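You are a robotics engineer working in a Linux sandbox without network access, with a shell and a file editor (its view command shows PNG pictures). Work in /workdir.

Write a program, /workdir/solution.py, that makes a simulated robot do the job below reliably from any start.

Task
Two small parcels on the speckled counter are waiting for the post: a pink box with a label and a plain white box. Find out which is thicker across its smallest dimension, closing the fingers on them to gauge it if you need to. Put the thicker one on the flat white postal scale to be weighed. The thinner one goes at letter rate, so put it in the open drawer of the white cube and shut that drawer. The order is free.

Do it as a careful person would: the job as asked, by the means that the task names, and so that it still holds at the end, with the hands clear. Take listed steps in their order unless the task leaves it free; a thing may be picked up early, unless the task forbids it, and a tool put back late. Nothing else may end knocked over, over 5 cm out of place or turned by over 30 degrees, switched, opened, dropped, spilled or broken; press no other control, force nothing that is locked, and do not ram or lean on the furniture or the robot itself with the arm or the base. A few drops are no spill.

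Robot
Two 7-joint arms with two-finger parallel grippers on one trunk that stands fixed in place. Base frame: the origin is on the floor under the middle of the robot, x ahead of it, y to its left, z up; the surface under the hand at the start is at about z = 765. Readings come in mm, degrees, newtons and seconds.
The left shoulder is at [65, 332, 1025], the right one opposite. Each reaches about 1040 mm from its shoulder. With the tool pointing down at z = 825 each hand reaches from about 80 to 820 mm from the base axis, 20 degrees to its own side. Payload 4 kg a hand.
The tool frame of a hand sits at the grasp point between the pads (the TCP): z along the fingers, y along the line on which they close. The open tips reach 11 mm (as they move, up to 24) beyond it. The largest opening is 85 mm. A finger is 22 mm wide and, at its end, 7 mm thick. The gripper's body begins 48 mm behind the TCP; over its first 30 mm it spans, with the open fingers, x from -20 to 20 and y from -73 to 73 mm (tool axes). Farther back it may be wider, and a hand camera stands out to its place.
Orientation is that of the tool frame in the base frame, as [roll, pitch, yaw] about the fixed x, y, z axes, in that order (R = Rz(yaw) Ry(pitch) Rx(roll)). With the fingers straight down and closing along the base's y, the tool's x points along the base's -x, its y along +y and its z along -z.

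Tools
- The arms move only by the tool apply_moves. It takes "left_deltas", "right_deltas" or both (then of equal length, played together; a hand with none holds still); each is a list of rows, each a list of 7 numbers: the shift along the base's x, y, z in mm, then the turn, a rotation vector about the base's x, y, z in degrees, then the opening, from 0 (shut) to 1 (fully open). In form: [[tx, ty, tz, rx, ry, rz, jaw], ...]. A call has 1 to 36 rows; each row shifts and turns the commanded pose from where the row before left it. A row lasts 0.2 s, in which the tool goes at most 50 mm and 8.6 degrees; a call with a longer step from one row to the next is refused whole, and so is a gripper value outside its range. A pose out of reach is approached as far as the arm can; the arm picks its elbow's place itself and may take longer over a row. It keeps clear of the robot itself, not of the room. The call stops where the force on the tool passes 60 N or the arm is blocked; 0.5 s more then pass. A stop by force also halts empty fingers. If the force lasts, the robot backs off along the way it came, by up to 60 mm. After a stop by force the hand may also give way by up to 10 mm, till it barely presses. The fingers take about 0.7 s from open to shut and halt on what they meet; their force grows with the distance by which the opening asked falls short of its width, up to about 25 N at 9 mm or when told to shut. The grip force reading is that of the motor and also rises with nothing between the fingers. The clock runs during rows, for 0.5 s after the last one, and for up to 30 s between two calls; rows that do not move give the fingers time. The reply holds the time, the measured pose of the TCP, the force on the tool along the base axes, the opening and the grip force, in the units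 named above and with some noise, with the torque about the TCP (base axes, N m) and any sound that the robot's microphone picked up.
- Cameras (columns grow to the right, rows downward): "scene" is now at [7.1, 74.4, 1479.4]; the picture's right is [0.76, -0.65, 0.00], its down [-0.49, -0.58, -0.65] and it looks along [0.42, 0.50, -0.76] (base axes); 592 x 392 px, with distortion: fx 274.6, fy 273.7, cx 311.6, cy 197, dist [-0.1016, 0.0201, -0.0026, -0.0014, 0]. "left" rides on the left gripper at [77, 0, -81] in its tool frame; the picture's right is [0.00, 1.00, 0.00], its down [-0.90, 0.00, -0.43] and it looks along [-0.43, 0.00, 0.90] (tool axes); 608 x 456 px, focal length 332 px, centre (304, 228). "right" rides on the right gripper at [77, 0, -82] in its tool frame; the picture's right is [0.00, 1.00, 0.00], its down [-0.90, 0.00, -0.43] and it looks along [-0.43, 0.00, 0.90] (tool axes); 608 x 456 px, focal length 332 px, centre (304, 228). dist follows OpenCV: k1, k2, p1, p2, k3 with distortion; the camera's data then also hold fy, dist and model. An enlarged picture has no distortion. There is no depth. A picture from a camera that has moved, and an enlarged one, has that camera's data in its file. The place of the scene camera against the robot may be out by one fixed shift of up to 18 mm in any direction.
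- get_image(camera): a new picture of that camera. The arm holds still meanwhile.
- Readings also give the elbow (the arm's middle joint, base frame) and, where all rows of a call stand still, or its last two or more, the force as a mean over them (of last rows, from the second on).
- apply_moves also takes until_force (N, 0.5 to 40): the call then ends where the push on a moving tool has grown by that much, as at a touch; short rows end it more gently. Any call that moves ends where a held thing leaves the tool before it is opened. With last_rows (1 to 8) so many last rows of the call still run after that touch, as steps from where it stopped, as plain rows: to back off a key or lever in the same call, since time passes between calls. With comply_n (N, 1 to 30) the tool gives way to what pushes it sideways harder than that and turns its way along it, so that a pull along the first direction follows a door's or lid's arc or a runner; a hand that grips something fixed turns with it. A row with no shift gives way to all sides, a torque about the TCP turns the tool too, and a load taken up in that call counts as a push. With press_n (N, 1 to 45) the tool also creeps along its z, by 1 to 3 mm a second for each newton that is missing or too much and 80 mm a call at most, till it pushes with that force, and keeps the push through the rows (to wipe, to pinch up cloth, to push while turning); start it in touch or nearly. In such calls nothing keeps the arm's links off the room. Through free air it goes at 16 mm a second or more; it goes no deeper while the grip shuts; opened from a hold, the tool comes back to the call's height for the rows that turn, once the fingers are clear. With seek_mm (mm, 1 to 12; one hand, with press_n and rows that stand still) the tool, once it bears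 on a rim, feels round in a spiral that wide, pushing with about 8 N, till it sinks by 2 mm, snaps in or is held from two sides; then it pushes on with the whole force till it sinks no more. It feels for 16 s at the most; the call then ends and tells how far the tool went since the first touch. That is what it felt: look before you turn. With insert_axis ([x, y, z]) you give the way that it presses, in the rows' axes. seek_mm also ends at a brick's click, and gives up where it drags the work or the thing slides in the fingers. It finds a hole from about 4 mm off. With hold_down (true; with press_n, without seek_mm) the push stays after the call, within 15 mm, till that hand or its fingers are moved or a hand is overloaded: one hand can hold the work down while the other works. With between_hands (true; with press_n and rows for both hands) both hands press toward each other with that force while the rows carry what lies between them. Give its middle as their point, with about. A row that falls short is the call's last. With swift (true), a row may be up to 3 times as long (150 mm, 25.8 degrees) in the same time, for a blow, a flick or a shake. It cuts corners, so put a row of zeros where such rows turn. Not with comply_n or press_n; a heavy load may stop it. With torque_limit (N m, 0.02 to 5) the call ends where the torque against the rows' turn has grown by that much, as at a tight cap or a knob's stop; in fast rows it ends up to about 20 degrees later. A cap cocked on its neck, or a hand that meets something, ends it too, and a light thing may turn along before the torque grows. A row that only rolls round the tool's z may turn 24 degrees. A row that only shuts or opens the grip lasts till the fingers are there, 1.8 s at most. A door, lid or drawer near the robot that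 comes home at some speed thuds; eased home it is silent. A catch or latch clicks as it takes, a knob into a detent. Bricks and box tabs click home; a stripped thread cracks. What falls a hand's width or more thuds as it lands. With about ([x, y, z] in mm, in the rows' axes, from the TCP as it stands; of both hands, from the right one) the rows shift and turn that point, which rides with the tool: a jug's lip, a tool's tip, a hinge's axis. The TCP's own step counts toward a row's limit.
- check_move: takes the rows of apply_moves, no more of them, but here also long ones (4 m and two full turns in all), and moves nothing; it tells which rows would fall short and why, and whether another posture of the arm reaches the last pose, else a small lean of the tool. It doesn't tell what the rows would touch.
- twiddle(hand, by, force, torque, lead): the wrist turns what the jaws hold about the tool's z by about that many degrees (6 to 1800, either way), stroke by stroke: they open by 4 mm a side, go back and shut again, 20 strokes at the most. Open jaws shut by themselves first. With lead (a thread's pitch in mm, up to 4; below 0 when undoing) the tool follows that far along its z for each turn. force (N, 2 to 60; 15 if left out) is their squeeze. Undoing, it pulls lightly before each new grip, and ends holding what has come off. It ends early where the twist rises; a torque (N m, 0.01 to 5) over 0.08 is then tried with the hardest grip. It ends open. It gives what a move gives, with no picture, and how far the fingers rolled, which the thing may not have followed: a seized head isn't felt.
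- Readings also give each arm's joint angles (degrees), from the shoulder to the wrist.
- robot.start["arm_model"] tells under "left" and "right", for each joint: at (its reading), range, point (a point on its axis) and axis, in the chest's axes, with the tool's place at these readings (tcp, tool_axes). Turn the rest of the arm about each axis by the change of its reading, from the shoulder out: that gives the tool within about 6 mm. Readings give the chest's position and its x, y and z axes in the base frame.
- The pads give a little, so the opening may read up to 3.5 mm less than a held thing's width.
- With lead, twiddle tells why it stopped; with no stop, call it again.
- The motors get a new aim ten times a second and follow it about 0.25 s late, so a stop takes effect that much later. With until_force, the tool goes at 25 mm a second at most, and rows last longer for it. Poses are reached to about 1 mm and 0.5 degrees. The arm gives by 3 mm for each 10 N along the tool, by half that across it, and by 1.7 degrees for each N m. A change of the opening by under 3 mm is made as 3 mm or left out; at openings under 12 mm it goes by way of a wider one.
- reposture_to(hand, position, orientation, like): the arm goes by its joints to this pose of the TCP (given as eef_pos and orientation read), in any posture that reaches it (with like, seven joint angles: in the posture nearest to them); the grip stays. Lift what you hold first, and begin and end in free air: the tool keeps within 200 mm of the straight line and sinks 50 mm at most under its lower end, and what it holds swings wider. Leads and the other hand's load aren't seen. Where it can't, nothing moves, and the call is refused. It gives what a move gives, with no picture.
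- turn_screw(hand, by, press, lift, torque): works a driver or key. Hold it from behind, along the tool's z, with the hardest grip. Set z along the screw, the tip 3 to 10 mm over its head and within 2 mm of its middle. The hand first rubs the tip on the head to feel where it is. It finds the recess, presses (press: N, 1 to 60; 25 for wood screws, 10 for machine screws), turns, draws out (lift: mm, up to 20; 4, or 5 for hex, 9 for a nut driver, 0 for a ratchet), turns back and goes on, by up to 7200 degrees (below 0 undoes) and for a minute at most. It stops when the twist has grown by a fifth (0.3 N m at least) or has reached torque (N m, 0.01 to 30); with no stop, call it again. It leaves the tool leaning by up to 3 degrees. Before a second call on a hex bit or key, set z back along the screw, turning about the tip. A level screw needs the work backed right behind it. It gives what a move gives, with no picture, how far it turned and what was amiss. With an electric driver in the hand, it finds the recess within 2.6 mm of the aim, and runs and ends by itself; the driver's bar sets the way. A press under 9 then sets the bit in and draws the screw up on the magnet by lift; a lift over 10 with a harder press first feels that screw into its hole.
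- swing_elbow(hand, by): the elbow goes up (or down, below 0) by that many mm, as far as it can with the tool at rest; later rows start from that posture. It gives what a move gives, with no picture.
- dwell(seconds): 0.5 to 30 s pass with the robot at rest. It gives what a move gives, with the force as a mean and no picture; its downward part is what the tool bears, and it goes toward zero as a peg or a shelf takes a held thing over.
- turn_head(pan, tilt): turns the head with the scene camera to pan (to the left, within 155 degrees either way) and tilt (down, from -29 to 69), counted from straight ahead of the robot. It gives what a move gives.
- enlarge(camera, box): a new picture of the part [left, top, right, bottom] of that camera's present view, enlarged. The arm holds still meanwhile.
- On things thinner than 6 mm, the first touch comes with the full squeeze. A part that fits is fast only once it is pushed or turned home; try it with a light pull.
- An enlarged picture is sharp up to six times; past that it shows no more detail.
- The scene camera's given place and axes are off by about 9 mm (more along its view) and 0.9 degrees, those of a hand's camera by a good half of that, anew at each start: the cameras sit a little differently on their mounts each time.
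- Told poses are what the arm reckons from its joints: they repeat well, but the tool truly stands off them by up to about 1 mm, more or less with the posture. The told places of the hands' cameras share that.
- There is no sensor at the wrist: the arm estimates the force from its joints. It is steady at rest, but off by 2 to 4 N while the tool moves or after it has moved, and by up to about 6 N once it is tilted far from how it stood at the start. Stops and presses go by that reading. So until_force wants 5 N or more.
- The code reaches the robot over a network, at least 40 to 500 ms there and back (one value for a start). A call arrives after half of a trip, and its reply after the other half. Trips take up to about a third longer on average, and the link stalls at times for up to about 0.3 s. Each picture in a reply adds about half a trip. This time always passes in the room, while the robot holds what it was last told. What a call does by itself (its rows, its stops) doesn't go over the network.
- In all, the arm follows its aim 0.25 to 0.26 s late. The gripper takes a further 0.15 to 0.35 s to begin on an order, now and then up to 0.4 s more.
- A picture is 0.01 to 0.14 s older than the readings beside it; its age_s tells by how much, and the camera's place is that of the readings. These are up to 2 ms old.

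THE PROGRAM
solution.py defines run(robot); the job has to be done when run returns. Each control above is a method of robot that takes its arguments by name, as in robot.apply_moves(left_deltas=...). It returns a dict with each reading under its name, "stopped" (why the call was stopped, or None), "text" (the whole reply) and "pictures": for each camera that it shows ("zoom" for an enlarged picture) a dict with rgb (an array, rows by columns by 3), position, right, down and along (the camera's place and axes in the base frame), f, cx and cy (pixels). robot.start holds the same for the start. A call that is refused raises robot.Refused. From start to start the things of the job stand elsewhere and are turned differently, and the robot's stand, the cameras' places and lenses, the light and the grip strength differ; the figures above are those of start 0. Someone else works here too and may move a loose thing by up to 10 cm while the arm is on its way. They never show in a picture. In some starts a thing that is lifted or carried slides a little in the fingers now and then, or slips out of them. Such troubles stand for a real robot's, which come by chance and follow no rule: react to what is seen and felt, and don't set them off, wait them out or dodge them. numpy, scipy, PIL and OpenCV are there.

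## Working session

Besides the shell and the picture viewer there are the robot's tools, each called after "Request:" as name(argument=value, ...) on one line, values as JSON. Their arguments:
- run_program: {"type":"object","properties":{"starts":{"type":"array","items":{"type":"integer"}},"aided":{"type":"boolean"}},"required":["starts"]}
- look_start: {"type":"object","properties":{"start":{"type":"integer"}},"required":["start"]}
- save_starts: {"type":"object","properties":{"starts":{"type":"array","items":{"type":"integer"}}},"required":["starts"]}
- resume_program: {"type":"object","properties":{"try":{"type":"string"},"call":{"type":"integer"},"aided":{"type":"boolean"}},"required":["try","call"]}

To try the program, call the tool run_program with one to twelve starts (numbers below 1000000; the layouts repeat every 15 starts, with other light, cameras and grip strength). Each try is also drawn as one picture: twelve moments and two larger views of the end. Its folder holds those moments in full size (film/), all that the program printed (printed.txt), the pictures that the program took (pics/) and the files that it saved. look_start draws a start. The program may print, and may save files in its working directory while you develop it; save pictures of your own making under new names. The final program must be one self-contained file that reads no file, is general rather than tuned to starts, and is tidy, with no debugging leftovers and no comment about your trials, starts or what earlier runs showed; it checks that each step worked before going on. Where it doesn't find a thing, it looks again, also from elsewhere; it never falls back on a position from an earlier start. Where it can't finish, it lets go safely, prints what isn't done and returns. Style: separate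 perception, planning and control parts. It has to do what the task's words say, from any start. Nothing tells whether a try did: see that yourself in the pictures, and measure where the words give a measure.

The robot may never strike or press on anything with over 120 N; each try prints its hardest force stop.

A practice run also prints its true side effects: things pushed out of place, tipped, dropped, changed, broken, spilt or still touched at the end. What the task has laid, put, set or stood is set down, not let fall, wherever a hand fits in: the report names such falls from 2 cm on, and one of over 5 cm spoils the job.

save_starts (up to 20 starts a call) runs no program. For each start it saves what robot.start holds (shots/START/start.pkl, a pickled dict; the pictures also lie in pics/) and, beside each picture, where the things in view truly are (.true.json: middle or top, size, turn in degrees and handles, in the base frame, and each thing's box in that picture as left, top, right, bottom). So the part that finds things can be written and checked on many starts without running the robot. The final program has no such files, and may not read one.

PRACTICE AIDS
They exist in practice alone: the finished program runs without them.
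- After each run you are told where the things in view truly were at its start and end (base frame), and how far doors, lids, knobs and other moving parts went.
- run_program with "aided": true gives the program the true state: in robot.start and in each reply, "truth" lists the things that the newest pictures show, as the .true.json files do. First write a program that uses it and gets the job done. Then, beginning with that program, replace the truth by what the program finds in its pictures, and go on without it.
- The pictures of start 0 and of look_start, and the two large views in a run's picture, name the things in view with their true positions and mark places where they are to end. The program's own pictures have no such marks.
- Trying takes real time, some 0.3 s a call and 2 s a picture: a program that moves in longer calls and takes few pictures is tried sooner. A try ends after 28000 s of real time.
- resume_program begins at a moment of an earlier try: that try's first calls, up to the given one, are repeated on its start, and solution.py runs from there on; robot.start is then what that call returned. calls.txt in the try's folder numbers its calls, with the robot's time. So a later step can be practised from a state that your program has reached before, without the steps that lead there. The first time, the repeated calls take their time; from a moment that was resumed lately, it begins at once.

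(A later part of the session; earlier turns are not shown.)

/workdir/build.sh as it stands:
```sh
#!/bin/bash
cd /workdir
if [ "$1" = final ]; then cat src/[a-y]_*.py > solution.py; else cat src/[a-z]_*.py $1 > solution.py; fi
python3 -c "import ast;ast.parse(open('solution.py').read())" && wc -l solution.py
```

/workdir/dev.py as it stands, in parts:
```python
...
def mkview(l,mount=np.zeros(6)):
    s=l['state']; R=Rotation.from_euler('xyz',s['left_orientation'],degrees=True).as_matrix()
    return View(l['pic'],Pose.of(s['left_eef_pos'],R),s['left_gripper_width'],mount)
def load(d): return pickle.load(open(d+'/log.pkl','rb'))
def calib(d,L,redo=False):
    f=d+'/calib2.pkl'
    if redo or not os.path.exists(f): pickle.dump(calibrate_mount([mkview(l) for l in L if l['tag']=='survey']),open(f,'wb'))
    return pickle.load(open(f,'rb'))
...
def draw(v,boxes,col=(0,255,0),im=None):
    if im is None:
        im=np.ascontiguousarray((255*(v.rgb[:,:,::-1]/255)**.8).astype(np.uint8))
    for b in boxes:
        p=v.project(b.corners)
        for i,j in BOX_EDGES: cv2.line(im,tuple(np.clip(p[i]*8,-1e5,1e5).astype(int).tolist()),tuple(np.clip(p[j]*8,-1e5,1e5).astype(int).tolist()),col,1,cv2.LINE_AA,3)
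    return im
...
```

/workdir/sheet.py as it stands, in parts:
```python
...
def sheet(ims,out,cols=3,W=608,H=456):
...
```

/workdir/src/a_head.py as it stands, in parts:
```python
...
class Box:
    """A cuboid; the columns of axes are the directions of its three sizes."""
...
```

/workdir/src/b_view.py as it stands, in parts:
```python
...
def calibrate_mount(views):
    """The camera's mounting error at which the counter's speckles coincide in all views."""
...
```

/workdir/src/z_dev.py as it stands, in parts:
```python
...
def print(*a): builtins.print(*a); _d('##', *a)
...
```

```bash
cd /workdir && cat src/f_ctl.py src/g_job.py src/z_dev.py
```

```text
# ======================================================================================================================
# Control: the robot's calls
# ======================================================================================================================

MAX_ROWS = 36
FAST, CAREFUL, SLOW, CREEP = 36.0, 16.0, 5.0, 2.0  # mm a row
SQUEEZE = 3.2  # mm by which the opening asked falls short of a parcel's width: firm, yet light for a carton


class Setback(Exception):
    """A step did not work out; it may when it is tried afresh."""


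class Arm:
    """The left arm with its gripper and camera."""

    def __init__(self, robot):
        self.robot, self.reading = robot, robot.start
        self.opening, self.holding = MAX_OPENING, False
        self.mount = np.zeros(6)

    @property
    def pose(self):
        axes = Rotation.from_euler("xyz", self.reading["left_orientation"], degrees=True).as_matrix()
        return Pose.of(self.reading["left_eef_pos"], axes)

    @property
    def width(self):
        return self.reading["left_gripper_width"]

    @property
    def grip_force(self):
        return self.reading["left_gripper_force"]

    @property
    def force(self):
        return np.array(self.reading["left_contact_force"])

    def get_ready(self):
        """Takes the right hand out of the way and the left one home, with its elbow up and its wrist unwound."""
        rows = 14
        left = [*(HOME.position - self.pose.position), 0, 0, (HOME.heading - self.pose.heading - 90) % 360 - 270]
        right = [*(RIGHT_HAND_REST - self.reading["right_eef_pos"]), 0, 0, -70]
        self.reading = self.robot.apply_moves(left_deltas=[[*(np.array(left) / rows).tolist(), 1]] * rows,
                                              right_deltas=[[*(np.array(right) / rows).tolist(), 1]] * rows)
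        self.reading = self.robot.reposture_to(hand="left", position=HOME.position.tolist(),
                                               orientation=[180, 0, HOME.heading], like=HOME_POSTURE)

    def look(self):
        picture = self.robot.get_image(camera="left")["pictures"]["left"]
        return View(picture, self.pose, self.width, self.mount)

    def move(self, poses, stride=FAST, until_force=None):
        """Goes through the poses in straight lines. Tells whether it ended early at a touch of that force."""
        track = [self.pose]
        for pose in poses:
            track += track[-1].steps_to(pose, stride)
        rows = [[*(b.position - a.position).tolist(),
                 *Rotation.from_matrix(b.axes @ a.axes.T).as_rotvec(degrees=True).tolist(), self.opening / MAX_OPENING]
                for a, b in zip(track, track[1:])]
        guard = {"until_force": until_force} if until_force else {}
        for first in range(0, len(rows), MAX_ROWS):
            self.reading = self.robot.apply_moves(left_deltas=rows[first:first + MAX_ROWS], **guard)
            stopped = self.reading["stopped"] or ""
            if self.holding and (self.grip_force < 1.5 or "left the tool" in stopped):
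                self.holding = False
                raise Setback("it slipped out of the fingers")
            if until_force and "as much as was asked" in stopped:
                return True
            if stopped:
                raise Setback(f"the arm {stopped}")
        if np.linalg.norm(self.pose.position - track[-1].position) > 10:
            raise Setback("the arm fell short of its aim")
        return False

    def feel_along(self, poses, stride=SLOW):
        """A guarded move through what should be free air."""
        if self.move(poses, stride, until_force=8):
            raise Setback("the hand touched something on its way")

    def set_opening(self, opening):
        self.opening, self.holding = float(np.clip(opening, 0, MAX_OPENING)), False
        self.reading = self.robot.apply_moves(left_deltas=[[0, 0, 0, 0, 0, 0, self.opening / MAX_OPENING]])

    def gauge(self, expected):
        """Closes the fingers in small steps till they bear on something about this wide, and tells its width."""
        for opening in np.arange(min(expected + 6, self.opening - 3.3), expected - 8, -3.3):
            self.set_opening(opening)
            if self.grip_force > 1.5:
                return self.width + 0.25 * (self.width - self.opening)
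        raise Setback("the fingers closed on nothing")

    def grip(self, expected):
        width = self.gauge(expected)
        if abs(width - self.opening - SQUEEZE) > 0.7:
            self.set_opening(width + 3.5)
            self.set_opening(width - SQUEEZE)
        if self.grip_force < 3:
            raise Setback("the fingers did not take hold")
        self.holding = True


# ======================================================================================================================
# The job
# ======================================================================================================================

ATTEMPTS = 12
SURVEYS = 3


class CannotFinish(Exception):
    """A part of the job is beyond further tries."""


class Job:
    def __init__(self, robot):
        self.arm = Arm(robot)
        self.scene = None
        self.held = None  # the parcel in the fingers, in the tool frame

    # Getting about and looking

    def travel(self, goal, opening=MAX_OPENING):
        """Takes the empty hand from one pose in free air to another."""
        route = plan_route(self.arm.pose, goal, hand_parts(max(opening, self.arm.opening)), self.scene.obstacles())
        if route is None:
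            raise Setback("there is no free way for the hand")
        self.arm.opening = opening
        self.arm.move(route)

    def rise(self):
        """Draws the empty hand out from among the things."""
        if self.arm.pose.position[2] < TRAVEL_HEIGHT - 10:
            way_out, _ = plan_exit(self.arm.pose, hand_parts(self.arm.opening), self.scene.obstacles(), TRAVEL_HEIGHT)
            self.arm.move(way_out, CAREFUL)

    def views_from(self, poses):
        views = []
        for pose in poses:
            self.travel(pose)
            views.append(self.arm.look())
        return views

    def survey(self):
        """Calibrates the camera and finds the four things, looking again from elsewhere while one is missing."""
        for attempt in range(SURVEYS):
            views = []
            for pose in survey_poses(attempt):
                self.arm.move([pose])
                views.append(self.arm.look())
            self.arm.mount = calibrate_mount(views)
            views = [replace(view, mount=self.arm.mount) for view in views]
            found = {"cube": find_cube(views), "scale": find_scale(views)}
            if None not in found.values():
                found |= {colour: find_parcel(views, colour, found["cube"], found["scale"])
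                          for colour in ("pink", "white")}
            missing = [name for name, thing in found.items() if thing is None]
            if not missing:
                self.scene = Scene(found.pop("cube"), found.pop("scale"), found)
                return
            print(f"Not seen yet: {', '.join(missing)}.")
        raise CannotFinish(f"not found: {', '.join(missing)}")

    def relocate(self, colour, near):
        """Looks for a parcel round a point, then in the drawer, then all over the counter."""
        cube = self.scene.cube
        searches = [(close_views(self.scene, near), near, 220)]
        if cube.opening > 100:
            inside = (drawer_views(cube), cube.to_world([cube.drawer_middle, 0, 0]), 200)
            searches.insert(0 if cube.drawer_floor.covers(near, 10) else 1, inside)
        searches += [(survey_poses(attempt), HOME.position, 600) for attempt in range(SURVEYS)]
        for poses, middle, radius in searches:
            box = refind_parcel(self.views_from(poses), colour, self.scene, middle, radius)
            if box is not None:
                self.scene.parcels[colour] = box
                return
        raise CannotFinish(f"the {colour} parcel is nowhere to be seen")

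    def check_held(self, colour):
        view = self.arm.look()
        self.held = track_held(view, colour, self.held) or self.held
        return view

    # Handling a parcel

    def enclose(self, colour):
        """Puts the open fingers round a parcel, after a last look from just above it."""
        grasp = plan_grasp(self.scene, colour)
        if grasp is None:
            raise Setback("there is no room for the fingers round it")
        box = self.scene.parcels[colour]
        self.travel(grasp.way_out[-1], grasp.opening)
        self.arm.move(grasp.way_out[-2::-1] + [hover_over(grasp, box)], CAREFUL)
        seen = track_parcel(self.arm.look(), colour, box)
        if seen is None or span(seen.centre, box.centre) > 5:
            raise Setback("it is not where it was")
        self.scene.parcels[colour] = seen
        self.arm.feel_along([grasp.pose.shifted(seen.centre - box.centre)])
        return np.abs(grasp.pose.axes[:, 1] @ seen.axes) @ seen.size

    def pick_up(self, colour):
        self.arm.grip(self.enclose(colour))
        hand, box = self.arm.pose, self.scene.parcels[colour]
        held = box.seen_from(hand.position, hand.axes)
        self.held = replace(held, centre=held.centre * [1, 0, 1])
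        lift = max(self.scene.scale.top + CARRY_GAP - box.bottom, 25)
        self.arm.move([hand.shifted(hand.axes[:, 2] * lift / hand.axes[2, 2])], CAREFUL)

    def plan_release(self, colour, place):
        release = plan_release(self.scene, colour, place, self.held, self.arm.pose)
        if release is None:
            raise Setback(f"held like this, it cannot be set down {place.name}")
        return release

    def carry(self, colour, goal):
        route = plan_carry(self.scene, colour, self.held, self.arm.pose, goal)
        if route is None:
            raise Setback("there is no free way to carry it")
        self.arm.move(route, CAREFUL)

    def bring(self, colour, place):
        """Carries the held parcel over a place, low for as long as can be. Returns how to set it down."""
        self.check_held(colour)
        release = self.plan_release(colour, place)
        if place.surface.covers(self.arm.pose.carry(self.held).centre) and place.way_in is not None:
            low = release.pose.at_height(self.arm.pose.position[2])
            parts = hand_parts(self.arm.width) + [self.held]
            if room_along([self.arm.pose, low], parts, self.scene.obstacles(colour)) >= LEAST_ROOM:
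                self.arm.feel_along([low])
                return replace(release, way_out=[low])
            way_out, _ = plan_exit(self.arm.pose, parts, self.scene.obstacles(colour), release.way_out[-1].position[2])
            self.arm.feel_along(way_out)
        elif place.way_in is not None:
            waiting = release.way_out[-1].shifted(place.way_in)
            self.carry(colour, waiting.shifted(UP * (self.scene.scale.top + CARRY_GAP - place.rim)))
            self.check_held(colour)
            release = self.plan_release(colour, place)
            self.arm.move([self.arm.pose.at_height(release.way_out[-1].position[2])], CAREFUL)
        self.carry(colour, release.way_out[-1])
        return release

    def set_down(self, colour, place, release):
        """Lowers the held parcel till it rests, lets go and draws the hand out."""
        above = release.pose.shifted(-release.pose.axes[:, 2] * 18)
        self.arm.move(release.way_out[-2::-1] + [above], SLOW, until_force=8)
        self.check_held(colour)
        for _ in range(3):
            gap = self.arm.pose.carry(self.held).bottom - place.surface.top
            if gap > 45:
                raise Setback("the hand touched something on its way")
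            self.arm.move([self.arm.pose.shifted(-UP * (max(gap, 0) + 10))], CREEP, until_force=6)
            resting = self.arm.pose.carry(self.held)
            if resting.bottom - place.surface.top < 6:
                break
        else:
            raise Setback("it does not come down on the surface")
        self.arm.set_opening(release.opening)
        resting = resting.upright()
        self.scene.parcels[colour] = Box(resting.centre * LEVEL + UP * (place.surface.top + resting.size[2] / 2),
                                         resting.size, turn("z", resting.yaw))
        self.rise()

    def confirm(self, colour, place):
        """Whether the parcel is seen to rest on the place."""
        box = self.scene.parcels[colour]
        seen = track_parcel(self.arm.look(), colour, box)
        if seen is None:
            self.relocate(colour, box.centre)
        else:
            self.scene.parcels[colour] = seen
        return place.bears(self.scene.parcels[colour])

    def let_go(self, colour):
        """Frees the hand after a setback; what it still holds is set down on the counter."""
        if self.arm.holding:
            try:
                place = on_the_counter(self.scene, self.arm.pose.position)
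                if self.scene.cube.drawer_floor.covers(self.arm.pose.position, 10):
                    parts = hand_parts(self.arm.width) + [self.held]
                    self.arm.move(plan_exit(self.arm.pose, parts, self.scene.obstacles(colour), TRAVEL_HEIGHT)[0], SLOW)
                self.set_down(colour, place, self.bring(colour, place))
            except Setback:
                if self.arm.holding:
                    self.arm.move([self.arm.pose.at_height(COUNTER_HEIGHT)], SLOW, until_force=6)
        self.arm.set_opening(max(self.arm.opening, min(self.arm.width + 16, MAX_OPENING)))
        self.rise()

    def deliver(self, colour, place_in):
        """Moves a parcel to its place, beginning afresh after each setback."""
        for _ in range(ATTEMPTS):
            self.held = None
            try:
                self.pick_up(colour)
                place = place_in(self.scene)
                self.set_down(colour, place, self.bring(colour, place))
                if self.confirm(colour, place):
                    print(f"The {colour} parcel is {place.name}.")
                    return
                print(f"The {colour} parcel does not lie well {place.name}.")
            except Setback as setback:
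                print(f"Setback with the {colour} parcel: {setback}.")
                if self.held is not None:
                    self.scene.parcels[colour] = self.arm.pose.carry(self.held)
                self.let_go(colour)
                self.relocate(colour, self.scene.parcels[colour].centre)
        raise CannotFinish("it did not work in any of the tries")

    # The drawer

    def shut_drawer(self):
        for _ in range(3):
            cube = self.scene.cube
            way, home = plan_push(cube)
            inward = turn("z", cube.yaw)[:, 0]
            self.travel(way[0], opening=0)
            self.arm.move(way[1:], CAREFUL)
            while self.arm.move([home.shifted(-12 * inward)], SLOW, until_force=14):
                if -self.arm.force @ inward > 32:
                    break
            else:
                self.arm.move([home.shifted(8 * inward)], 1, until_force=7)
            self.arm.move([self.arm.pose.shifted(-70 * inward), self.arm.pose.shifted(-110 * inward + 110 * UP)])
            opening = drawer_opening(self.views_from([side_view(cube)]), cube)
            self.scene.cube = replace(cube, opening=opening)
            if opening < 6:
                print("The drawer is shut.")
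                return
        raise CannotFinish(f"the drawer stays open by {opening:.0f} mm")

    # The steps

    def compare(self):
        """The colours of the thinner and the thicker parcel."""
        thickness = {colour: box.size.min() for colour, box in self.scene.parcels.items()}
        print("Thickness: " + ", ".join(f"{colour} {value:.0f} mm" for colour, value in thickness.items()) + ".")
        return sorted(thickness, key=thickness.get)

    def post(self, colour):
        self.scene.cube = track_cube(self.views_from([side_view(self.scene.cube)]), self.scene.cube) or self.scene.cube
        self.deliver(colour, in_the_drawer)
        self.shut_drawer()

    def weigh(self, colour):
        self.deliver(colour, on_the_scale)


def run(robot):
    job = Job(robot)
    job.arm.get_ready()
    job.survey()
    thin, thick = job.compare()
    grasp = plan_grasp(job.scene, thin)
    steps = [(job.post, thin), (job.weigh, thick)]
    if grasp is None or grasp.room < 10 or abs(grasp.pose.tilt) > 5:
        steps.reverse()
    for step, colour in steps:
        step(colour)
    job.travel(HOME)


# ---- dev logging only ----
import pickle, time, traceback, builtins
_out = open('out.txt', 'w', buffering=1)
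_LOG = []
def _d(*a): builtins.print(*a, file=_out)
def print(*a): builtins.print(*a); _d('##', *a)
np.set_printoptions(precision=1, suppress=True, linewidth=200)
def _fmt(x):
    if isinstance(x, Box): return f'Box({x.centre} {x.size} yaw={x.yaw:.0f} tilt={x.tilt:.0f})'
    if isinstance(x, Pose): return f'Pose({x.position} {x.angles})'
    if isinstance(x, Reach): return f'Reach({_fmt(x.pose)} open={x.opening:.0f} room={x.room:.1f} out={[p.position.round().tolist() for p in x.way_out]})'
    if isinstance(x, Cube): return f'Cube({x.origin} {x.yaw:.1f} {x.opening:.0f})'
    if isinstance(x, list): return '[' + ', '.join(map(_fmt, x)) + ']'
    return str(x)
_last = {}
def _trace(name):
    f = globals()[name]
    def g(*a, **k):
        t = time.process_time(); r = f(*a, **k)
        if name in ('fit_box',): _last['s'] = r[1]; return r
        _d(f'  {name} -> {_fmt(r)} t={time.process_time()-t:.1f}', f"s={_last.get('s',0):.2f}" if name.startswith('track') else '')
        if name.startswith(('track_p', 'track_h', 'track_s', 'refind')) and _LOG:
            b = r if r is None or name != 'track_held' else a[0].hand.carry(r)
            _LOG[-1].setdefault('fits', []).append((name, None if b is None else (b.centre, b.size, b.axes), _last.get('s')))
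        return r
    globals()[name] = g
for _n in 'fit_box calibrate_mount find_cube find_scale find_parcel refind_parcel track_parcel track_held track_scale drawer_opening plan_grasp plan_release plan_carry plan_drag'.split():
    if _n in globals(): _trace(_n)
class _Spy:
    def __init__(s, robot): s.r = robot; s.start = robot.start; s.Refused = robot.Refused; s.state = robot.start; s.n = 0
    def __getattr__(s, name):
        f = getattr(s.r, name)
        def g(**k):
            r = f(**k); s.n += 1
            if name == 'get_image':
                who = traceback.extract_stack()[-3].name
                _LOG.append(dict(tag=who, cam='left', pic=r['pictures']['left'], truth=r.get('truth'), state={k: v for k, v in s.state.items() if k not in ('pictures', 'truth')}))
                _d(f'{s.n} pic {len(_LOG)-1} {who}')
            else:
                s.state = r
                who = '/'.join(fr.name for fr in traceback.extract_stack()[-4:-1])
                extra = {k: v for k, v in r.items() if k not in s.start and 'joints allow' not in k and k != 'truth' and 'mean force' not in k and not k.startswith('stopped')}
                _d(s.n, who, r['time_s'], r['left_eef_pos'], np.round(r['left_orientation']), 'q', np.round(r['left_joint angles']).astype(int), 'F', r['left_contact_force'], 'w', r['left_gripper_width'], r['left_gripper_force'], (r['stopped'] or '')[:70], extra or '')
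            return r
        return g
_run = run
def run(robot):
    try: _run(_Spy(robot))
    except Exception:
        _d(traceback.format_exc()); raise
    finally: pickle.dump(_LOG, open('log.pkl', 'wb'))
```

```bash
cd /workdir && ./build.sh && cat dev.py sheet.py && ls runs | tail
```

```text
1336 solution.py
import pickle,glob,time,os,sys
import numpy as np
for _f in sorted(glob.glob('/workdir/src/[a-y]_*.py')): exec(compile(open(_f).read(),_f,'exec'))
from sheet import sheet
RUNS=sorted(glob.glob('/workdir/runs/00[57]_*'),key=lambda d:int(d.split('start')[1]))
def mkview(l,mount=np.zeros(6)):
    s=l['state']; R=Rotation.from_euler('xyz',s['left_orientation'],degrees=True).as_matrix()
    return View(l['pic'],Pose.of(s['left_eef_pos'],R),s['left_gripper_width'],mount)
def load(d): return pickle.load(open(d+'/log.pkl','rb'))
def calib(d,L,redo=False):
    f=d+'/calib2.pkl'
    if redo or not os.path.exists(f): pickle.dump(calibrate_mount([mkview(l) for l in L if l['tag']=='survey']),open(f,'wb'))
    return pickle.load(open(f,'rb'))
def tbox(t): return Box(np.array(t['centre'],float),np.array(t['size'],float),turn('z',t['yaw']))
def draw(v,boxes,col=(0,255,0),im=None):
    if im is None:
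        im=np.ascontiguousarray((255*(v.rgb[:,:,::-1]/255)**.8).astype(np.uint8))
    for b in boxes:
        p=v.project(b.corners)
        for i,j in BOX_EDGES: cv2.line(im,tuple(np.clip(p[i]*8,-1e5,1e5).astype(int).tolist()),tuple(np.clip(p[j]*8,-1e5,1e5).astype(int).tolist()),col,1,cv2.LINE_AA,3)
    return im
np.set_printoptions(precision=1,suppress=True,linewidth=200)
import sys,pickle,numpy as np,cv2
def sheet(ims,out,cols=3,W=608,H=456):
    t=[]
    for i,im in enumerate(ims):
        o=np.zeros((H,W,3),np.uint8); 
        if im.ndim==2: im=cv2.cvtColor(im,cv2.COLOR_GRAY2BGR)
        sc=min(W/im.shape[1],H/im.shape[0],1)
        if sc<1: im=cv2.resize(im,None,fx=sc,fy=sc,interpolation=cv2.INTER_AREA)
        o[:im.shape[0],:im.shape[1]]=im[:H,:W]; cv2.putText(o,str(i),(5,20),0,0.6,(0,255,255),2); t.append(o)
    while len(t)%cols: t.append(np.zeros((H,W,3),np.uint8))
    cv2.imwrite(out,np.vstack([np.hstack(t[i:i+cols]) for i in range(0,len(t),cols)]))
if __name__=='__main__':
    L=pickle.load(open(sys.argv[1]+'/log.pkl','rb'))
    idx=[int(a) for a in sys.argv[2:]] or range(len(L))
    sheet([L[i]['pic']['rgb'][:,:,::-1] for i in idx],'viz/sheet.png')
007_start11
007_start12
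007_start13
007_start14
007_start3
007_start4
007_start6
007_start7
007_start8
007_start9
```

Request:
run_program(starts=[0,1,2], aided=true)

```text
start 0: the program ran to its end; ended at 202 s after 88 calls; force stops 0; side effects: none; picture: runs/008_start0/film.png
truly, at the start (base frame, mm): tag pack middle [632.0, 198.0, 815.0], turned 122.0 degrees; postal scale pan top [710.0, 429.0, 783.0], turned 0.0 degrees; clip box middle [458.0, 324.0, 777.0], turned 116.0 degrees; white cube lower drawer compartment top [481.0, 822.0, 786.0], turned -90.0 degrees; white cube lower drawer middle [463.0, 822.0, 835.0], slid to 200.0 (shut 0.0, open 225.0); white backdrop board middle [490.0, -154.0, 767.0], turned 3.0 degrees
truly, at the end (base frame, mm): tag pack middle [710.0, 429.0, 833.0], turned 90.0 degrees; white cube lower drawer middle [663.0, 822.0, 835.0], slid to 0.0 (shut 0.0, open 225.0); sewing machine start button middle [557.0, -710.0, 950.0], slid to -0.0 (shut 0.0, open 3.0); postal scale middle [710.0, 411.0, 774.0], turned 0.0 degrees
truly, parts that move: white cube lower drawer slides from 0 (shut) to 225 (open) mm: 200 at the start, -0 to 200 on the way, 0 at the end; postal scale tare button slides from 0 (shut) to 2 (open) mm: -0 at the start, -0 to -0 on the way, -0 at the end; white cube upper drawer slides from 0 (shut) to 225 (open) mm: 0 at the start, 0 to 0 on the way, 0 at the end; white desk upper corner drawer slides from 0 (shut) to 268 (open) mm: 0 at the start, 0 to 0 on the way, 0 at the end; white desk lower corner drawer slides from 0 (shut) to 268 (open) mm: 0 at the start, 0 to 0 on the way, 0 at the end; sewing machine start button slides from 0 (shut) to 3 (open) mm: -0 at the start, -0 to -0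 on the way, -0 at the end
Thickness: pink 24 mm, white 48 mm.
The pink parcel is in the drawer.
The drawer is shut.
Setback with the white parcel: it slipped out of the fingers.
The white parcel is on the scale.

start 1: the program ran to its end; ended at 212 s after 91 calls; force stops 0; side effects: none; picture: runs/008_start1/film.png
truly, at the start (base frame, mm): tag pack middle [595.0, 74.0, 815.0], turned 93.0 degrees; postal scale pan top [660.0, 351.0, 783.0], turned 0.0 degrees; clip box middle [433.0, 465.0, 777.0], turned -63.0 degrees; white cube lower drawer compartment top [431.0, 822.0, 786.0], turned -90.0 degrees; white cube lower drawer middle [413.0, 822.0, 835.0], slid to 200.0 (shut 0.0, open 225.0); beaded wooden stand middle [630.0, 810.0, 1179.0], turned 0.0 degrees; white cube upper drawer middle [613.0, 822.0, 995.0], slid to 0.0 (shut 0.0, open 225.0); postal scale tare button middle [715.0, 247.0, 784.0], slid to -0.0 (shut 0.0, open 2.0); label printer middle [615.0, 835.0, 1276.0], turned -55.0 degrees; white backdrop board middle [440.0, -232.0, 767.0], turned 3.0 degrees; postal scale middle [660.0, 333.0, 774.0], turned 0.0 degrees
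truly, at the end (base frame, mm): tag pack middle [660.0, 350.0, 833.0], turned 90.0 degrees; white cube lower drawer middle [613.0, 822.0, 835.0], slid to 0.0 (shut 0.0, open 225.0); sewing machine start button middle [507.0, -710.0, 950.0], slid to -0.0 (shut 0.0, open 3.0); white backdrop board middle [440.0, -232.0, 767.0], turned 3.0 degrees; postal scale middle [660.0, 333.0, 774.0], turned 0.0 degrees
truly, parts that move: white cube lower drawer slides from 0 (shut) to 225 (open) mm: 200 at the start, -0 to 200 on the way, 0 at the end; white cube upper drawer slides from 0 (shut) to 225 (open) mm: 0 at the start, 0 to 0 on the way, 0 at the end; postal scale tare button slides from 0 (shut) to 2 (open) mm: -0 at the start, -0 to -0 on the way, -0 at the end; white desk upper corner drawer slides from 0 (shut) to 268 (open) mm: 0 at the start, 0 to 0 on the way, 0 at the end; white desk lower corner drawer slides from 0 (shut) to 268 (open) mm: 0 at the start, 0 to 0 on the way, 0 at the end; sewing machine start button slides from 0 (shut) to 3 (open) mm: -0 at the start, -0 to -0 on the way, -0 at the end
Thickness: pink 24 mm, white 48 mm.
The pink parcel is in the drawer.
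The drawer is shut.
Setback with the white parcel: it slipped out of the fingers.
The white parcel is on the scale.

start 2: the program ran to its end; ended at 176 s after 69 calls; force stops 0; side effects: none; picture: runs/008_start2/film.png
truly, at the start (base frame, mm): tag pack middle [393.0, 274.0, 815.0], turned -56.0 degrees; postal scale pan top [660.0, 362.0, 783.0], turned 0.0 degrees; clip box middle [628.0, 533.0, 777.0], turned -115.0 degrees; white cube lower drawer compartment top [431.0, 822.0, 786.0], turned -90.0 degrees; white cube lower drawer middle [413.0, 822.0, 835.0], slid to 200.0 (shut 0.0, open 225.0); white cube upper drawer middle [613.0, 822.0, 995.0], slid to 0.0 (shut 0.0, open 225.0); beaded wooden stand middle [630.0, 810.0, 1179.0], turned 0.0 degrees; postal scale middle [660.0, 344.0, 774.0], turned 0.0 degrees; label printer middle [615.0, 835.0, 1276.0], turned -55.0 degrees
truly, at the end (base frame, mm): tag pack middle [661.0, 363.0, 833.0], turned -90.0 degrees; white cube lower drawer middle [613.0, 822.0, 835.0], slid to 0.0 (shut 0.0, open 225.0); sewing machine start button middle [507.0, -710.0, 950.0], slid to -0.0 (shut 0.0, open 3.0); white backdrop board middle [440.0, -221.0, 767.0], turned 3.0 degrees; postal scale middle [660.0, 344.0, 774.0], turned 0.0 degrees
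truly, parts that move: white cube lower drawer slides from 0 (shut) to 225 (open) mm: 200 at the start, -0 to 200 on the way, 0 at the end; white cube upper drawer slides from 0 (shut) to 225 (open) mm: 0 at the start, 0 to 0 on the way, 0 at the end; postal scale tare button slides from 0 (shut) to 2 (open) mm: -0 at the start, -0 to -0 on the way, -0 at the end; white desk upper corner drawer slides from 0 (shut) to 268 (open) mm: 0 at the start, 0 to 0 on the way, 0 at the end; white desk lower corner drawer slides from 0 (shut) to 268 (open) mm: 0 at the start, 0 to 0 on the way, 0 at the end; sewing machine start button slides from 0 (shut) to 3 (open) mm: -0 at the start, -0 to -0 on the way, -0 at the end
Thickness: pink 24 mm, white 48 mm.
The pink parcel is in the drawer.
The drawer is shut.
The white parcel is on the scale.
```

```bash
cd /workdir && cut -c1-230 runs/008_start0/out.txt
```

```text
1 run/run/get_ready 3.5 [400.6, 380.3, 1100.1] [-180.    0.   90.] q [ 56   8  75  94  -8  85 -70] F [0.8, -0.8, 0.3] w 85.1 0.0  
2 run/run/get_ready 7.6 [400.0, 380.4, 1099.5] [-180.    0.   90.] q [ -6   4   3  92   0  84 -81] F [0.6, -1.5, 0.5] w 85.1 0.0  
3 run/survey/move 8.9 [379.6, 449.4, 1100.7] [180.   0.  90.] q [-13   3   9  93  -1  83 -69] F [1.4, -2.0, 2.5] w 85.1 0.1  
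4 pic 0 survey
5 run/survey/move 11.2 [330.0, 179.1, 1100.2] [-180.   -0.   90.] q [  12    0  -18   96    0   84 -119] F [2.3, 0.5, -0.3] w 85.1 0.1  
6 pic 1 survey
7 run/survey/move 14.7 [619.2, 130.9, 1100.2] [-180.    0.   -0.] q [ 13  46 -27  30  19 107 -26] F [1.4, -2.7, 0.9] w 85.1 0.1  
8 pic 2 survey
9 run/survey/move 17.2 [640.1, 419.5, 1100.2] [180. -12.   0.] q [-25  33 -31  57  17  82  -1] F [0.1, -2.3, -0.2] w 85.1 0.1  
10 pic 3 survey
11 run/survey/move 20.6 [561.0, 60.5, 1099.4] [180.   0. -90.] q [ 14  44 -45  41  30 104  48] F [1.1, -1.6, -0.3] w 85.1 0.0  
12 pic 4 survey
13 run/survey/move 22.9 [499.3, 329.5, 1100.2] [-180.   -0.  -90.] q [-34  26 -55  75  20  90  72] F [1.7, -2.2, 1.3] w 85.1 0.1  
14 pic 5 survey
15 run/survey/move 25.1 [299.8, 450.3, 1080.5] [-180.   15.  -90.] q [-66 -12 -43 109   6  74 111] F [1.3, 0.3, 1.2] w 85.1 0.1  
16 pic 6 survey
  calibrate_mount -> [-1.7  0.6 -3.9 -0.  -0.5 -0.1] t=6.2 
  find_cube -> Cube([694.9 820.8 765. ] 0.2 201) t=7.3 
  find_scale -> Box([709.7 408.7 773.5] [170. 220.  17.] yaw=0 tilt=0) t=4.4 
  find_parcel -> Box([457.7 321.5 776.8] [60.2 90.1 23.6] yaw=117 tilt=0) t=1.7 
  find_parcel -> Box([632.1 195.4 814.5] [48.4 88.2 99. ] yaw=122 tilt=0) t=1.7 
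## Thickness: pink 24 mm, white 48 mm.
  plan_grasp -> Reach(Pose([457.7 321.5 786.4] [26.5 -0.   0. ]) open=85 room=12.4 out=[[458.0, 322.0, 846.0], [458.0, 322.0, 1005.0]]) t=0.0 
17 views_from/travel/move 48.5 [406.6, 605.1, 1029.1] [180.   5. -90.] q [-64  22 -42  88  20  74 110] F [0.0, -0.5, 1.2] w 85.1 0.1  
18 pic 7 views_from
  plan_grasp -> Reach(Pose([457.7 321.5 786.4] [26.5 -0.   0. ]) open=85 room=12.4 out=[[458.0, 322.0, 846.0], [458.0, 322.0, 1005.0]]) t=0.1 
19 enclose/travel/move 53.5 [456.6, 320.9, 1006.2] [-180.    0.   27.] q [-17  16 -24  96   7  69 -35] F [1.0, -0.3, 1.2] w 85.1 0.0  
20 pick_up/enclose/move 56.4 [457.8, 320.9, 817.7] [180.   0.  26.] q [-12  33 -19 113  17  36 -43] F [1.0, -0.8, 2.0] w 85.1 0.0  
21 pic 8 enclose
  track_parcel -> Box([458.1 321.3 776.8] [60.2 90.1 23.6] yaw=116 tilt=0) t=0.1 s=0.75
22 enclose/feel_along/move 58.6 [457.8, 322.3, 786.0] [-180.   -0.   27.] q [-10  36 -16 115  19  31 -46] F [1.4, -1.1, 2.0] w 85.1 0.1  
23 grip/gauge/set_opening 59.7 [457.6, 322.0, 785.9] [-180.   -0.   27.] q [-10  36 -16 115  19  31 -46] F [1.6, -1.1, 1.6] w 66.5 0.0  
24 grip/gauge/set_opening 61.0 [457.6, 322.0, 785.9] [-180.   -0.   27.] q [-10  36 -16 115  19  31 -46] F [1.5, -1.1, 1.9] w 63.1 0.0  
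25 grip/gauge/set_opening 62.2 [457.5, 322.1, 785.9] [-180.   -0.   27.] q [-10  36 -16 115  19  31 -46] F [1.4, -0.9, 1.8] w 60.4 0.3  
26 grip/gauge/set_opening 63.5 [457.6, 322.0, 786.1] [-180.   -0.   27.] q [-10  36 -16 115  19  31 -46] F [1.3, -1.2, 2.3] w 59.3 6.5  
27 deliver/pick_up/move 64.8 [457.1, 321.6, 843.1] [-180.   -0.   27.] q [-14  30 -21 112  16  40 -44] F [2.0, -2.0, -0.5] w 59.3 6.8  
28 pic 9 check_held
  track_held -> Box([-0.8  1.9 10.7] [90.1 60.2 23.6] yaw=0 tilt=1) t=0.2 s=0.52
  plan_release -> Reach(Pose([426.4 764.5 808.5] [90.3  0.5  0.1]) open=73 room=12.2 out=[[427.0, 764.0, 868.0], [427.0, 752.0, 913.0], [427.0, 752.0, 992.0]]) t=1.0 
  plan_carry -> [Pose([428.  487.  844.6] [90.3  0.5  0.1])] t=0.0 
29 bring/carry/move 68.9 [428.9, 486.8, 844.6] [-180.   -1.   90.] q [-24  28  -2 112   2  40 -70] F [0.6, -1.7, 2.1] w 59.3 6.8  
30 pic 10 check_held
  track_held -> Box([-0.8  0.1 11. ] [90.1 60.2 23.6] yaw=0 tilt=2) t=0.1 s=0.55
  plan_release -> Reach(Pose([428.1 764.3 808.8] [90.3  1.7  0.1]) open=74 room=14.0 out=[[428.0, 762.0, 869.0], [428.0, 750.0, 914.0], [428.0, 750.0, 993.0]]) t=0.6 
31 deliver/bring/move 72.3 [428.2, 487.1, 992.6] [180.  -1.  90.] q [-26  16  -4  99   2  66 -69] F [0.6, -0.8, -1.3] w 59.3 6.9  
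  plan_carry -> [Pose([428.2 750.5 992.7] [90.3  1.7  0.1])] t=9.6 
32 bring/carry/move 85.9 [428.5, 750.3, 991.5] [-180.   -2.   91.] q [-47  36   2  66   0  77 -42] F [0.4, -1.3, -0.7] w 59.3 6.5  
33 deliver/set_down/move 93.4 [428.9, 763.4, 826.3] [-180.   -2.   90.] q [-49  46   1  79   1  54 -41] F [2.0, -1.7, 0.0] w 59.3 5.8  
34 pic 11 check_held
  track_held -> Box([ 3.5 -0.4  3.8] [90.1 60.2 23.6] yaw=1 tilt=16) t=0.1 s=0.42
35 deliver/set_down/move 97.2 [429.1, 763.6, 807.0] [-180.   -2.   90.] q [-48  48   1  79   1  51 -41] F [1.3, -1.1, 0.8] w 59.3 6.3 stopped in row 13 (left hand): the force on the tool changed by as muc 
36 deliver/set_down/set_opening 98.3 [429.1, 763.6, 807.0] [-180.   -2.   90.] q [-48  48   1  79   1  51 -41] F [1.5, -1.2, 0.6] w 74.1 0.0  
37 set_down/rise/move 102.1 [417.0, 749.1, 1005.0] [-180.   -2.   90.] q [-48  34   2  67   0  78 -40] F [1.1, -0.8, -0.4] w 74.1 0.1  
38 pic 12 confirm
  track_parcel -> Box([429.1 763.7 797.8] [60.2 90.1 23.6] yaw=-0 tilt=0) t=0.1 s=0.82
## The pink parcel is in the drawer.
39 shut_drawer/travel/move 106.4 [275.3, 746.7, 1004.2] [-180.  -55.   -0.] q [-136   47  -68  106  -17   43   92] F [3.2, -3.0, 0.2] w 0.0 20.5  
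40 post/shut_drawer/move 108.6 [277.2, 749.3, 885.1] [179. -55.   1.] q [-132   61  -61  110  -11   30   99] F [3.2, -1.8, -0.8] w 0.0 20.3  
41 post/shut_drawer/move 116.4 [450.6, 749.4, 885.7] [180. -55.   1.] q [-107   61  -60  107  -15   13   90] F [-3.2, -2.6, 1.2] w 0.0 15.4  
42 post/shut_drawer/move 118.2 [479.9, 749.6, 885.6] [180. -55.   1.] q [-103   61  -59  105  -16   12   88] F [-3.9, -2.0, 1.6] w 0.0 15.1  
43 post/shut_drawer/move 123.1 [497.5, 749.1, 886.2] [-180.  -55.    1.] q [-100   61  -59  103  -16   11   87] F [0.8, -2.2, 1.3] w 0.0 15.5 stopped in row 22 (left hand): the force on the tool changed by as muc 
44 post/shut_drawer/move 124.9 [387.5, 748.9, 995.6] [-180.  -55.    0.] q [-120   48  -67  105  -16   30   84] F [2.3, -2.0, 0.8] w 0.0 19.9  
45 views_from/travel/move 128.9 [404.8, 604.2, 1029.6] [180.   5. -90.] q [-75  28 -61  88  30  78 101] F [0.7, -1.9, -0.2] w 84.7 0.2  
46 pic 13 views_from
  drawer_opening -> 2.0 t=0.1 
## The drawer is shut.
  plan_grasp -> Reach(Pose([632.1 195.4 848. ] [31.6 -0.   0. ]) open=84 room=14.0 out=[[632.0, 195.0, 908.0], [632.0, 195.0, 1005.0]]) t=0.1 
47 enclose/travel/move 133.6 [632.5, 195.5, 1004.3] [-179.    0.   32.] q [  3  44 -26  53  18  87 -55] F [0.6, -0.2, 1.4] w 84.7 0.0  
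48 pick_up/enclose/move 135.8 [631.9, 195.2, 894.1] [180.  -0.  31.] q [  1  47 -26  67  20  69 -57] F [0.9, -1.8, 2.3] w 84.7 0.0  
49 pic 14 enclose
  track_parcel -> Box([632.5 195.3 814.5] [48.4 88.2 99. ] yaw=122 tilt=0) t=0.1 s=0.68
50 enclose/feel_along/move 138.5 [632.5, 195.1, 847.3] [180.   0.  32.] q [  1  50 -24  70  20  64 -58] F [0.9, -3.2, 2.5] w 84.7 0.2  
51 grip/gauge/set_opening 139.9 [632.4, 195.2, 847.3] [180.   0.  32.] q [  1  50 -24  70  20  64 -58] F [1.0, -3.0, 2.4] w 54.7 0.0  
52 grip/gauge/set_opening 141.1 [632.4, 195.3, 847.3] [180.   0.  32.] q [  1  50 -24  70  20  64 -58] F [1.0, -2.8, 2.5] w 52.1 0.4  
53 grip/gauge/set_opening 142.4 [633.0, 194.8, 847.5] [180.   0.  32.] q [  1  51 -24  70  20  64 -58] F [1.1, -2.9, 2.2] w 49.0 8.4  
54 pick_up/grip/set_opening 143.7 [633.0, 194.8, 847.4] [180.   0.  32.] q [  1  51 -24  70  20  64 -58] F [1.6, -3.0, 2.3] w 53.2 0.1  
55 pick_up/grip/set_opening 144.6 [633.0, 194.8, 847.5] [180.   0.  32.] q [  1  51 -24  70  20  64 -58] F [1.5, -2.8, 2.3] w 49.0 6.8  
56 deliver/pick_up/move 146.0 [632.7, 195.9, 904.5] [180.   0.  32.] q [  1  47 -25  66  19  71 -57] F [1.7, -1.3, -2.0] w 49.0 6.9  
57 pic 15 check_held
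  track_held -> Box([ 0.2  2.  33.6] [88.2 48.4 99. ] yaw=-0 tilt=0) t=0.2 s=0.53
  plan_release -> Reach(Pose([709.7 428.8 866.1] [ 0.  -0.4 -0.2]) open=62 room=14.0 out=[[710.0, 429.0, 906.0]]) t=0.0 
  plan_carry -> [Pose([530.  300.  905.3] [ 0.  -0.4 -0.2]), Pose([560.  428.9 905.3] [ 0.  -0.4 -0.2])] t=0.3 
58 bring/carry/move 150.8 [559.4, 428.3, 904.9] [180.   0.   0.] q [-32  40 -35  84  24  64  -8] F [0.9, -1.2, 1.1] w 45.6 0.1 stopped in row 19 (left hand): the held thing left the tool; the comma 
## Setback with the white parcel: it slipped out of the fingers.
59 deliver/let_go/set_opening 152.0 [559.7, 428.5, 904.8] [180.   0.   0.] q [-32  40 -35  84  24  64  -8] F [0.7, -1.1, 1.2] w 61.6 0.0  
60 let_go/rise/move 153.9 [559.6, 429.1, 1005.5] [180.   0.   0.] q [-32  34 -36  74  19  79  -4] F [1.1, -0.2, 0.1] w 61.6 0.0  
61 views_from/travel/move 157.1 [565.2, 454.8, 1005.0] [180.   0.  80.] q [-24  32 -16  72   8  77 -72] F [0.2, -1.8, 0.2] w 85.1 0.0  
62 pic 16 views_from
63 views_from/travel/move 160.5 [590.0, 426.1, 1005.3] [-180.   -0.    0.] q [-29  38 -36  67  22  81  -5] F [0.1, -1.2, 1.1] w 85.1 0.0  
64 pic 17 views_from
65 views_from/travel/move 163.9 [564.9, 396.0, 1005.6] [-180.   -0.  -80.] q [-36  39 -56  74  32  82  63] F [0.2, -0.7, 0.8] w 85.1 0.0  
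66 pic 18 views_from
  refind_parcel -> Box([552.7 393.3 814.4] [48.4 88.2 99. ] yaw=91 tilt=0) t=4.7 
  plan_grasp -> Reach(Pose([552.7 393.3 847.9] [ 0.8 -0.   0. ]) open=84 room=14.0 out=[[553.0, 393.0, 908.0], [553.0, 393.0, 1005.0]]) t=0.0 
67 enclose/travel/move 171.7 [553.7, 393.9, 1005.3] [180.  -0.   1.] q [-29  32 -37  77  19  77  -8] F [1.5, -0.3, 1.2] w 85.1 0.1  
68 pick_up/enclose/move 173.9 [552.4, 392.5, 892.8] [-180.    0.    1.] q [-28  38 -34  88  24  60 -13] F [0.8, -1.1, 2.5] w 85.1 0.0  
69 pic 19 enclose
  track_parcel -> Box([553.3 393.5 814.4] [48.4 88.2 99. ] yaw=91 tilt=0) t=0.2 s=0.67
70 enclose/feel_along/move 176.5 [553.3, 393.5, 847.9] [-180.    0.    1.] q [-27  42 -32  92  26  54 -15] F [0.9, -2.7, 2.2] w 85.1 0.1  
71 grip/gauge/set_opening 177.9 [553.7, 393.9, 847.7] [-180.    0.    1.] q [-27  42 -32  91  26  54 -15] F [0.6, -2.7, 1.6] w 55.1 0.1  
72 grip/gauge/set_opening 179.1 [553.7, 393.9, 847.8] [-180.    0.    1.] q [-27  42 -32  91  26  54 -15] F [0.7, -2.3, 1.9] w 51.3 0.4  
73 grip/gauge/set_opening 180.4 [553.8, 394.0, 847.9] [-180.    0.    1.] q [-27  42 -32  91  26  54 -15] F [1.0, -2.4, 2.0] w 49.8 3.0  
74 pick_up/grip/set_opening 181.6 [553.7, 393.9, 847.9] [-180.    0.    1.] q [-27  42 -32  91  26  54 -15] F [0.9, -2.6, 1.6] w 53.6 0.0  
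75 pick_up/grip/set_opening 182.7 [553.7, 393.9, 848.0] [-180.    0.    1.] q [-27  42 -32  91  26  54 -15] F [0.7, -2.7, 1.8] w 49.8 4.8  
76 deliver/pick_up/move 184.1 [553.1, 394.1, 905.8] [-180.    0.    1.] q [-28  38 -35  87  23  62 -13] F [2.9, -1.0, -1.0] w 49.8 5.1  
77 pic 20 check_held
  track_held -> Box([-0.1  2.3 34.7] [88.2 48.4 99. ] yaw=0 tilt=1) t=0.2 s=0.48
  plan_release -> Reach(Pose([710.2 429.  867.2] [ 0.  -0.6  0. ]) open=61 room=14.0 out=[[711.0, 429.0, 908.0]]) t=0.0 
  plan_carry -> [Pose([560.6 428.9 906.7] [ 0.  -0.6  0. ])] t=0.0 
78 bring/carry/move 185.5 [560.7, 429.1, 905.4] [-180.    0.    0.] q [-31  40 -34  84  24  64  -8] F [2.1, -1.8, 1.8] w 49.8 4.2  
79 pic 21 check_held
  track_held -> Box([-0.   2.3 33.9] [88.2 48.4 99. ] yaw=-0 tilt=1) t=0.1 s=0.50
  plan_release -> Reach(Pose([710.3 429.  866.4] [ 0.  -0.8  0. ]) open=62 room=14.0 out=[[711.0, 429.0, 907.0]]) t=0.0 
80 deliver/bring/move 186.5 [560.8, 428.7, 907.9] [-180.    0.    0.] q [-31  39 -34  84  24  64  -8] F [1.7, -1.8, 1.0] w 49.8 4.5  
  plan_carry -> [Pose([710.9 429.  906.8] [ 0.  -0.8  0. ])] t=0.0 
81 bring/carry/move 189.1 [710.5, 428.7, 906.3] [180.   1.   0.] q [-17  59 -29  40  25  86  -1] F [2.2, -1.5, 0.7] w 49.8 4.3  
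82 deliver/set_down/move 190.7 [710.7, 429.4, 884.2] [180.   1.   0.] q [-18  60 -31  42  26  83  -2] F [1.2, 0.0, 0.4] w 49.8 3.8  
83 pic 22 check_held
  track_held -> Box([-0.3  2.1 33.9] [88.2 48.4 99. ] yaw=0 tilt=1) t=0.2 s=0.55
84 deliver/set_down/move 194.2 [711.1, 429.0, 864.5] [180.   1.  -0.] q [-18  61 -30  44  26  80  -3] F [2.3, -0.4, 0.3] w 49.8 4.4 stopped in row 14 (left hand): the force on the tool changed by as muc 
85 deliver/set_down/set_opening 195.4 [711.1, 429.3, 864.8] [180.   1.   0.] q [-18  61 -30  44  26  80  -3] F [2.2, 0.0, 0.5] w 61.2 0.0  
86 set_down/rise/move 198.0 [712.2, 428.7, 1005.3] [180.   1.  -0.] q [-13  60 -28  18  25 105   4] F [1.9, -1.4, 0.6] w 61.2 0.1  
87 pic 23 confirm
  track_parcel -> Box([709.9 427.4 832.5] [48.4 88.2 99. ] yaw=-91 tilt=0) t=0.1 s=0.81
## The white parcel is on the scale.
88 run/travel/move 201.6 [399.5, 380.3, 1100.5] [-180.    0.   90.] q [-26   5 -19  92   2  84 -83] F [2.4, -1.8, 1.8] w 85.1 0.0  
```

View /workdir/runs/008_start0/film.png

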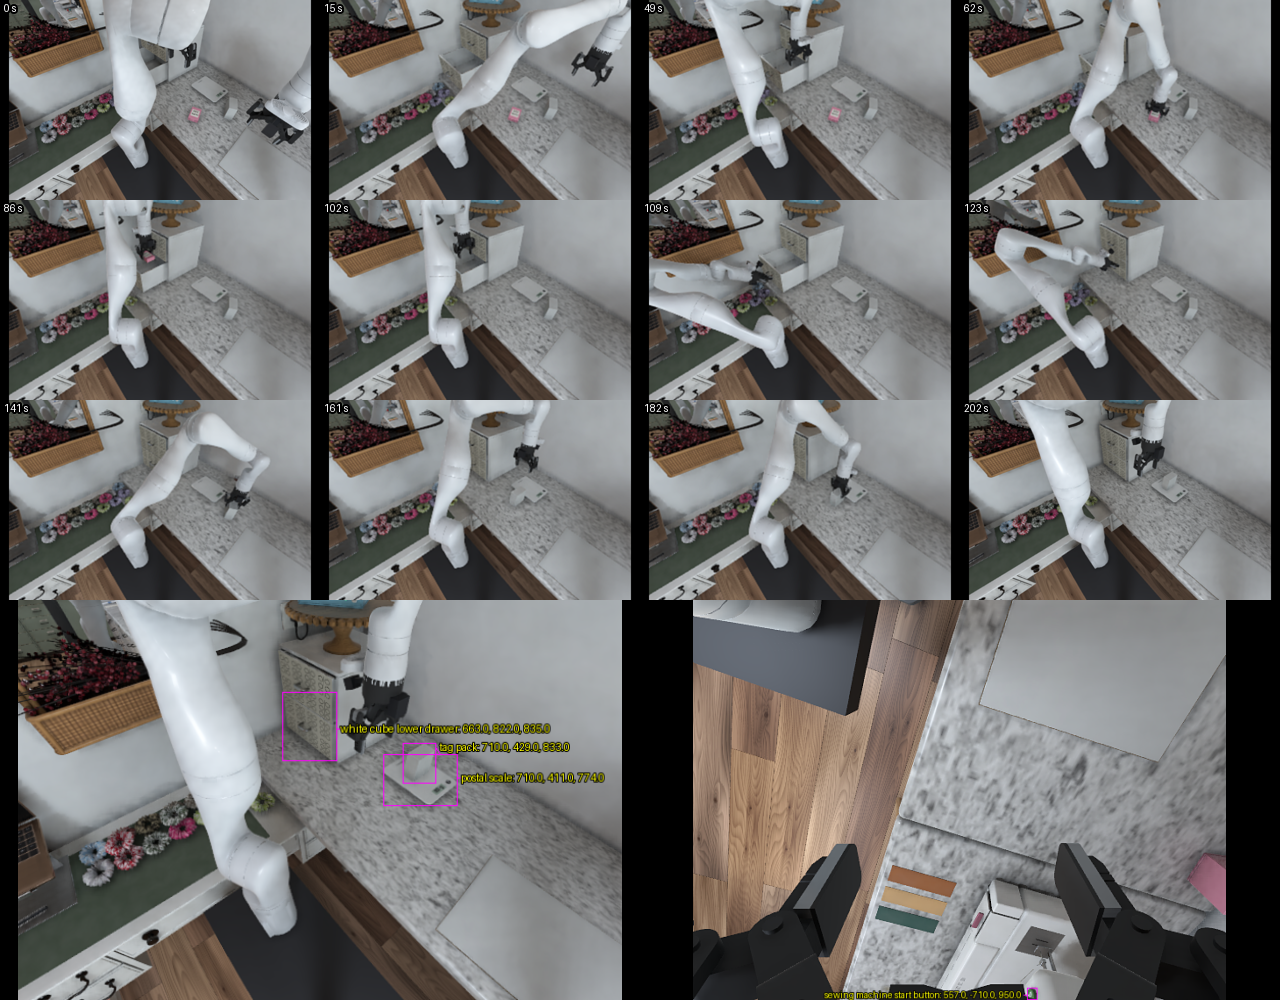

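```bash
cd /workdir && cat > show.py <<'EOF'
from dev import *
d=sys.argv[1] if '/' in sys.argv[1] else glob.glob('runs/'+sys.argv[1])[0]
L=load(d); m=calibrate_mount([mkview(l) for l in L[:7]]) if not os.path.exists(d+'/calib2.pkl') else calib(d,L)
pickle.dump(m,open(d+'/calib2.pkl','wb'))
ims=[]
for i in map(int,sys.argv[2:]):
    l=L[i]; v=mkview(l,m)
    im=draw(v,[Box(*f[1]) for f in l.get('fits',[]) if f[1] is not None])
    cv2.putText(im,f"{i} {l['tag']} "+' '.join(f"{f[0]}:{f[2]:.2f}" for f in l.get('fits',[])),(30,20),0,0.5,(0,0,255),1)
    ims.append(im)
    for t in l['truth'] or []:
        if t['name'] in('clip box','tag pack','shelf pack'): print(i,{k:v for k,v in t.items() if k!='box'})
sheet(ims,'viz/sheet.png',cols=min(3,len(ims)))
EOF
python3 show.py runs/008_start0 9 10 11 12 15 22
```

```text
9 {'name': 'tag pack', 'centre': [632.0, 198.0, 815.0], 'size': [50.0, 90.0, 100.0], 'yaw': 122.0, 'tilt': 0, 'foot_top_z': [765.0, 865.0]}
9 {'name': 'clip box', 'centre': [458.0, 323.0, 834.0], 'size': [60.0, 90.0, 25.0], 'yaw': 117.0, 'tilt': 0, 'foot_top_z': [822.0, 847.0]}
10 {'name': 'tag pack', 'centre': [632.0, 198.0, 815.0], 'size': [50.0, 90.0, 100.0], 'yaw': 122.0, 'tilt': 0, 'foot_top_z': [765.0, 865.0]}
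10 {'name': 'clip box', 'centre': [429.0, 489.0, 836.0], 'size': [60.0, 90.0, 25.0], 'yaw': -180.0, 'tilt': 0, 'foot_top_z': [823.0, 848.0]}
11 {'name': 'tag pack', 'centre': [632.0, 198.0, 815.0], 'size': [50.0, 90.0, 100.0], 'yaw': 122.0, 'tilt': 0, 'foot_top_z': [765.0, 865.0]}
11 {'name': 'clip box', 'centre': [428.0, 765.0, 818.0], 'size': [60.0, 90.0, 25.0], 'yaw': -180.0, 'tilt': 1, 'foot_top_z': [804.0, 831.0]}
12 {'name': 'tag pack', 'centre': [632.0, 198.0, 815.0], 'size': [50.0, 90.0, 100.0], 'yaw': 122.0, 'tilt': 0, 'foot_top_z': [765.0, 865.0]}
12 {'name': 'clip box', 'centre': [429.0, 765.0, 798.0], 'size': [60.0, 90.0, 25.0], 'yaw': 180.0, 'tilt': 0, 'foot_top_z': [786.0, 811.0]}
15 {'name': 'tag pack', 'centre': [633.0, 197.0, 872.0], 'size': [50.0, 90.0, 100.0], 'yaw': 122.0, 'tilt': 0, 'foot_top_z': [822.0, 922.0]}
15 {'name': 'clip box', 'centre': [629.0, 765.0, 798.0], 'size': [60.0, 90.0, 25.0], 'yaw': 180.0, 'tilt': 0, 'foot_top_z': [786.0, 811.0]}
22 {'name': 'tag pack', 'centre': [709.0, 429.0, 851.0], 'size': [50.0, 90.0, 100.0], 'yaw': 90.0, 'tilt': 1, 'foot_top_z': [801.0, 902.0]}
22 {'name': 'clip box', 'centre': [629.0, 765.0, 798.0], 'size': [60.0, 90.0, 25.0], 'yaw': 180.0, 'tilt': 0, 'foot_top_z': [786.0, 811.0]}
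```

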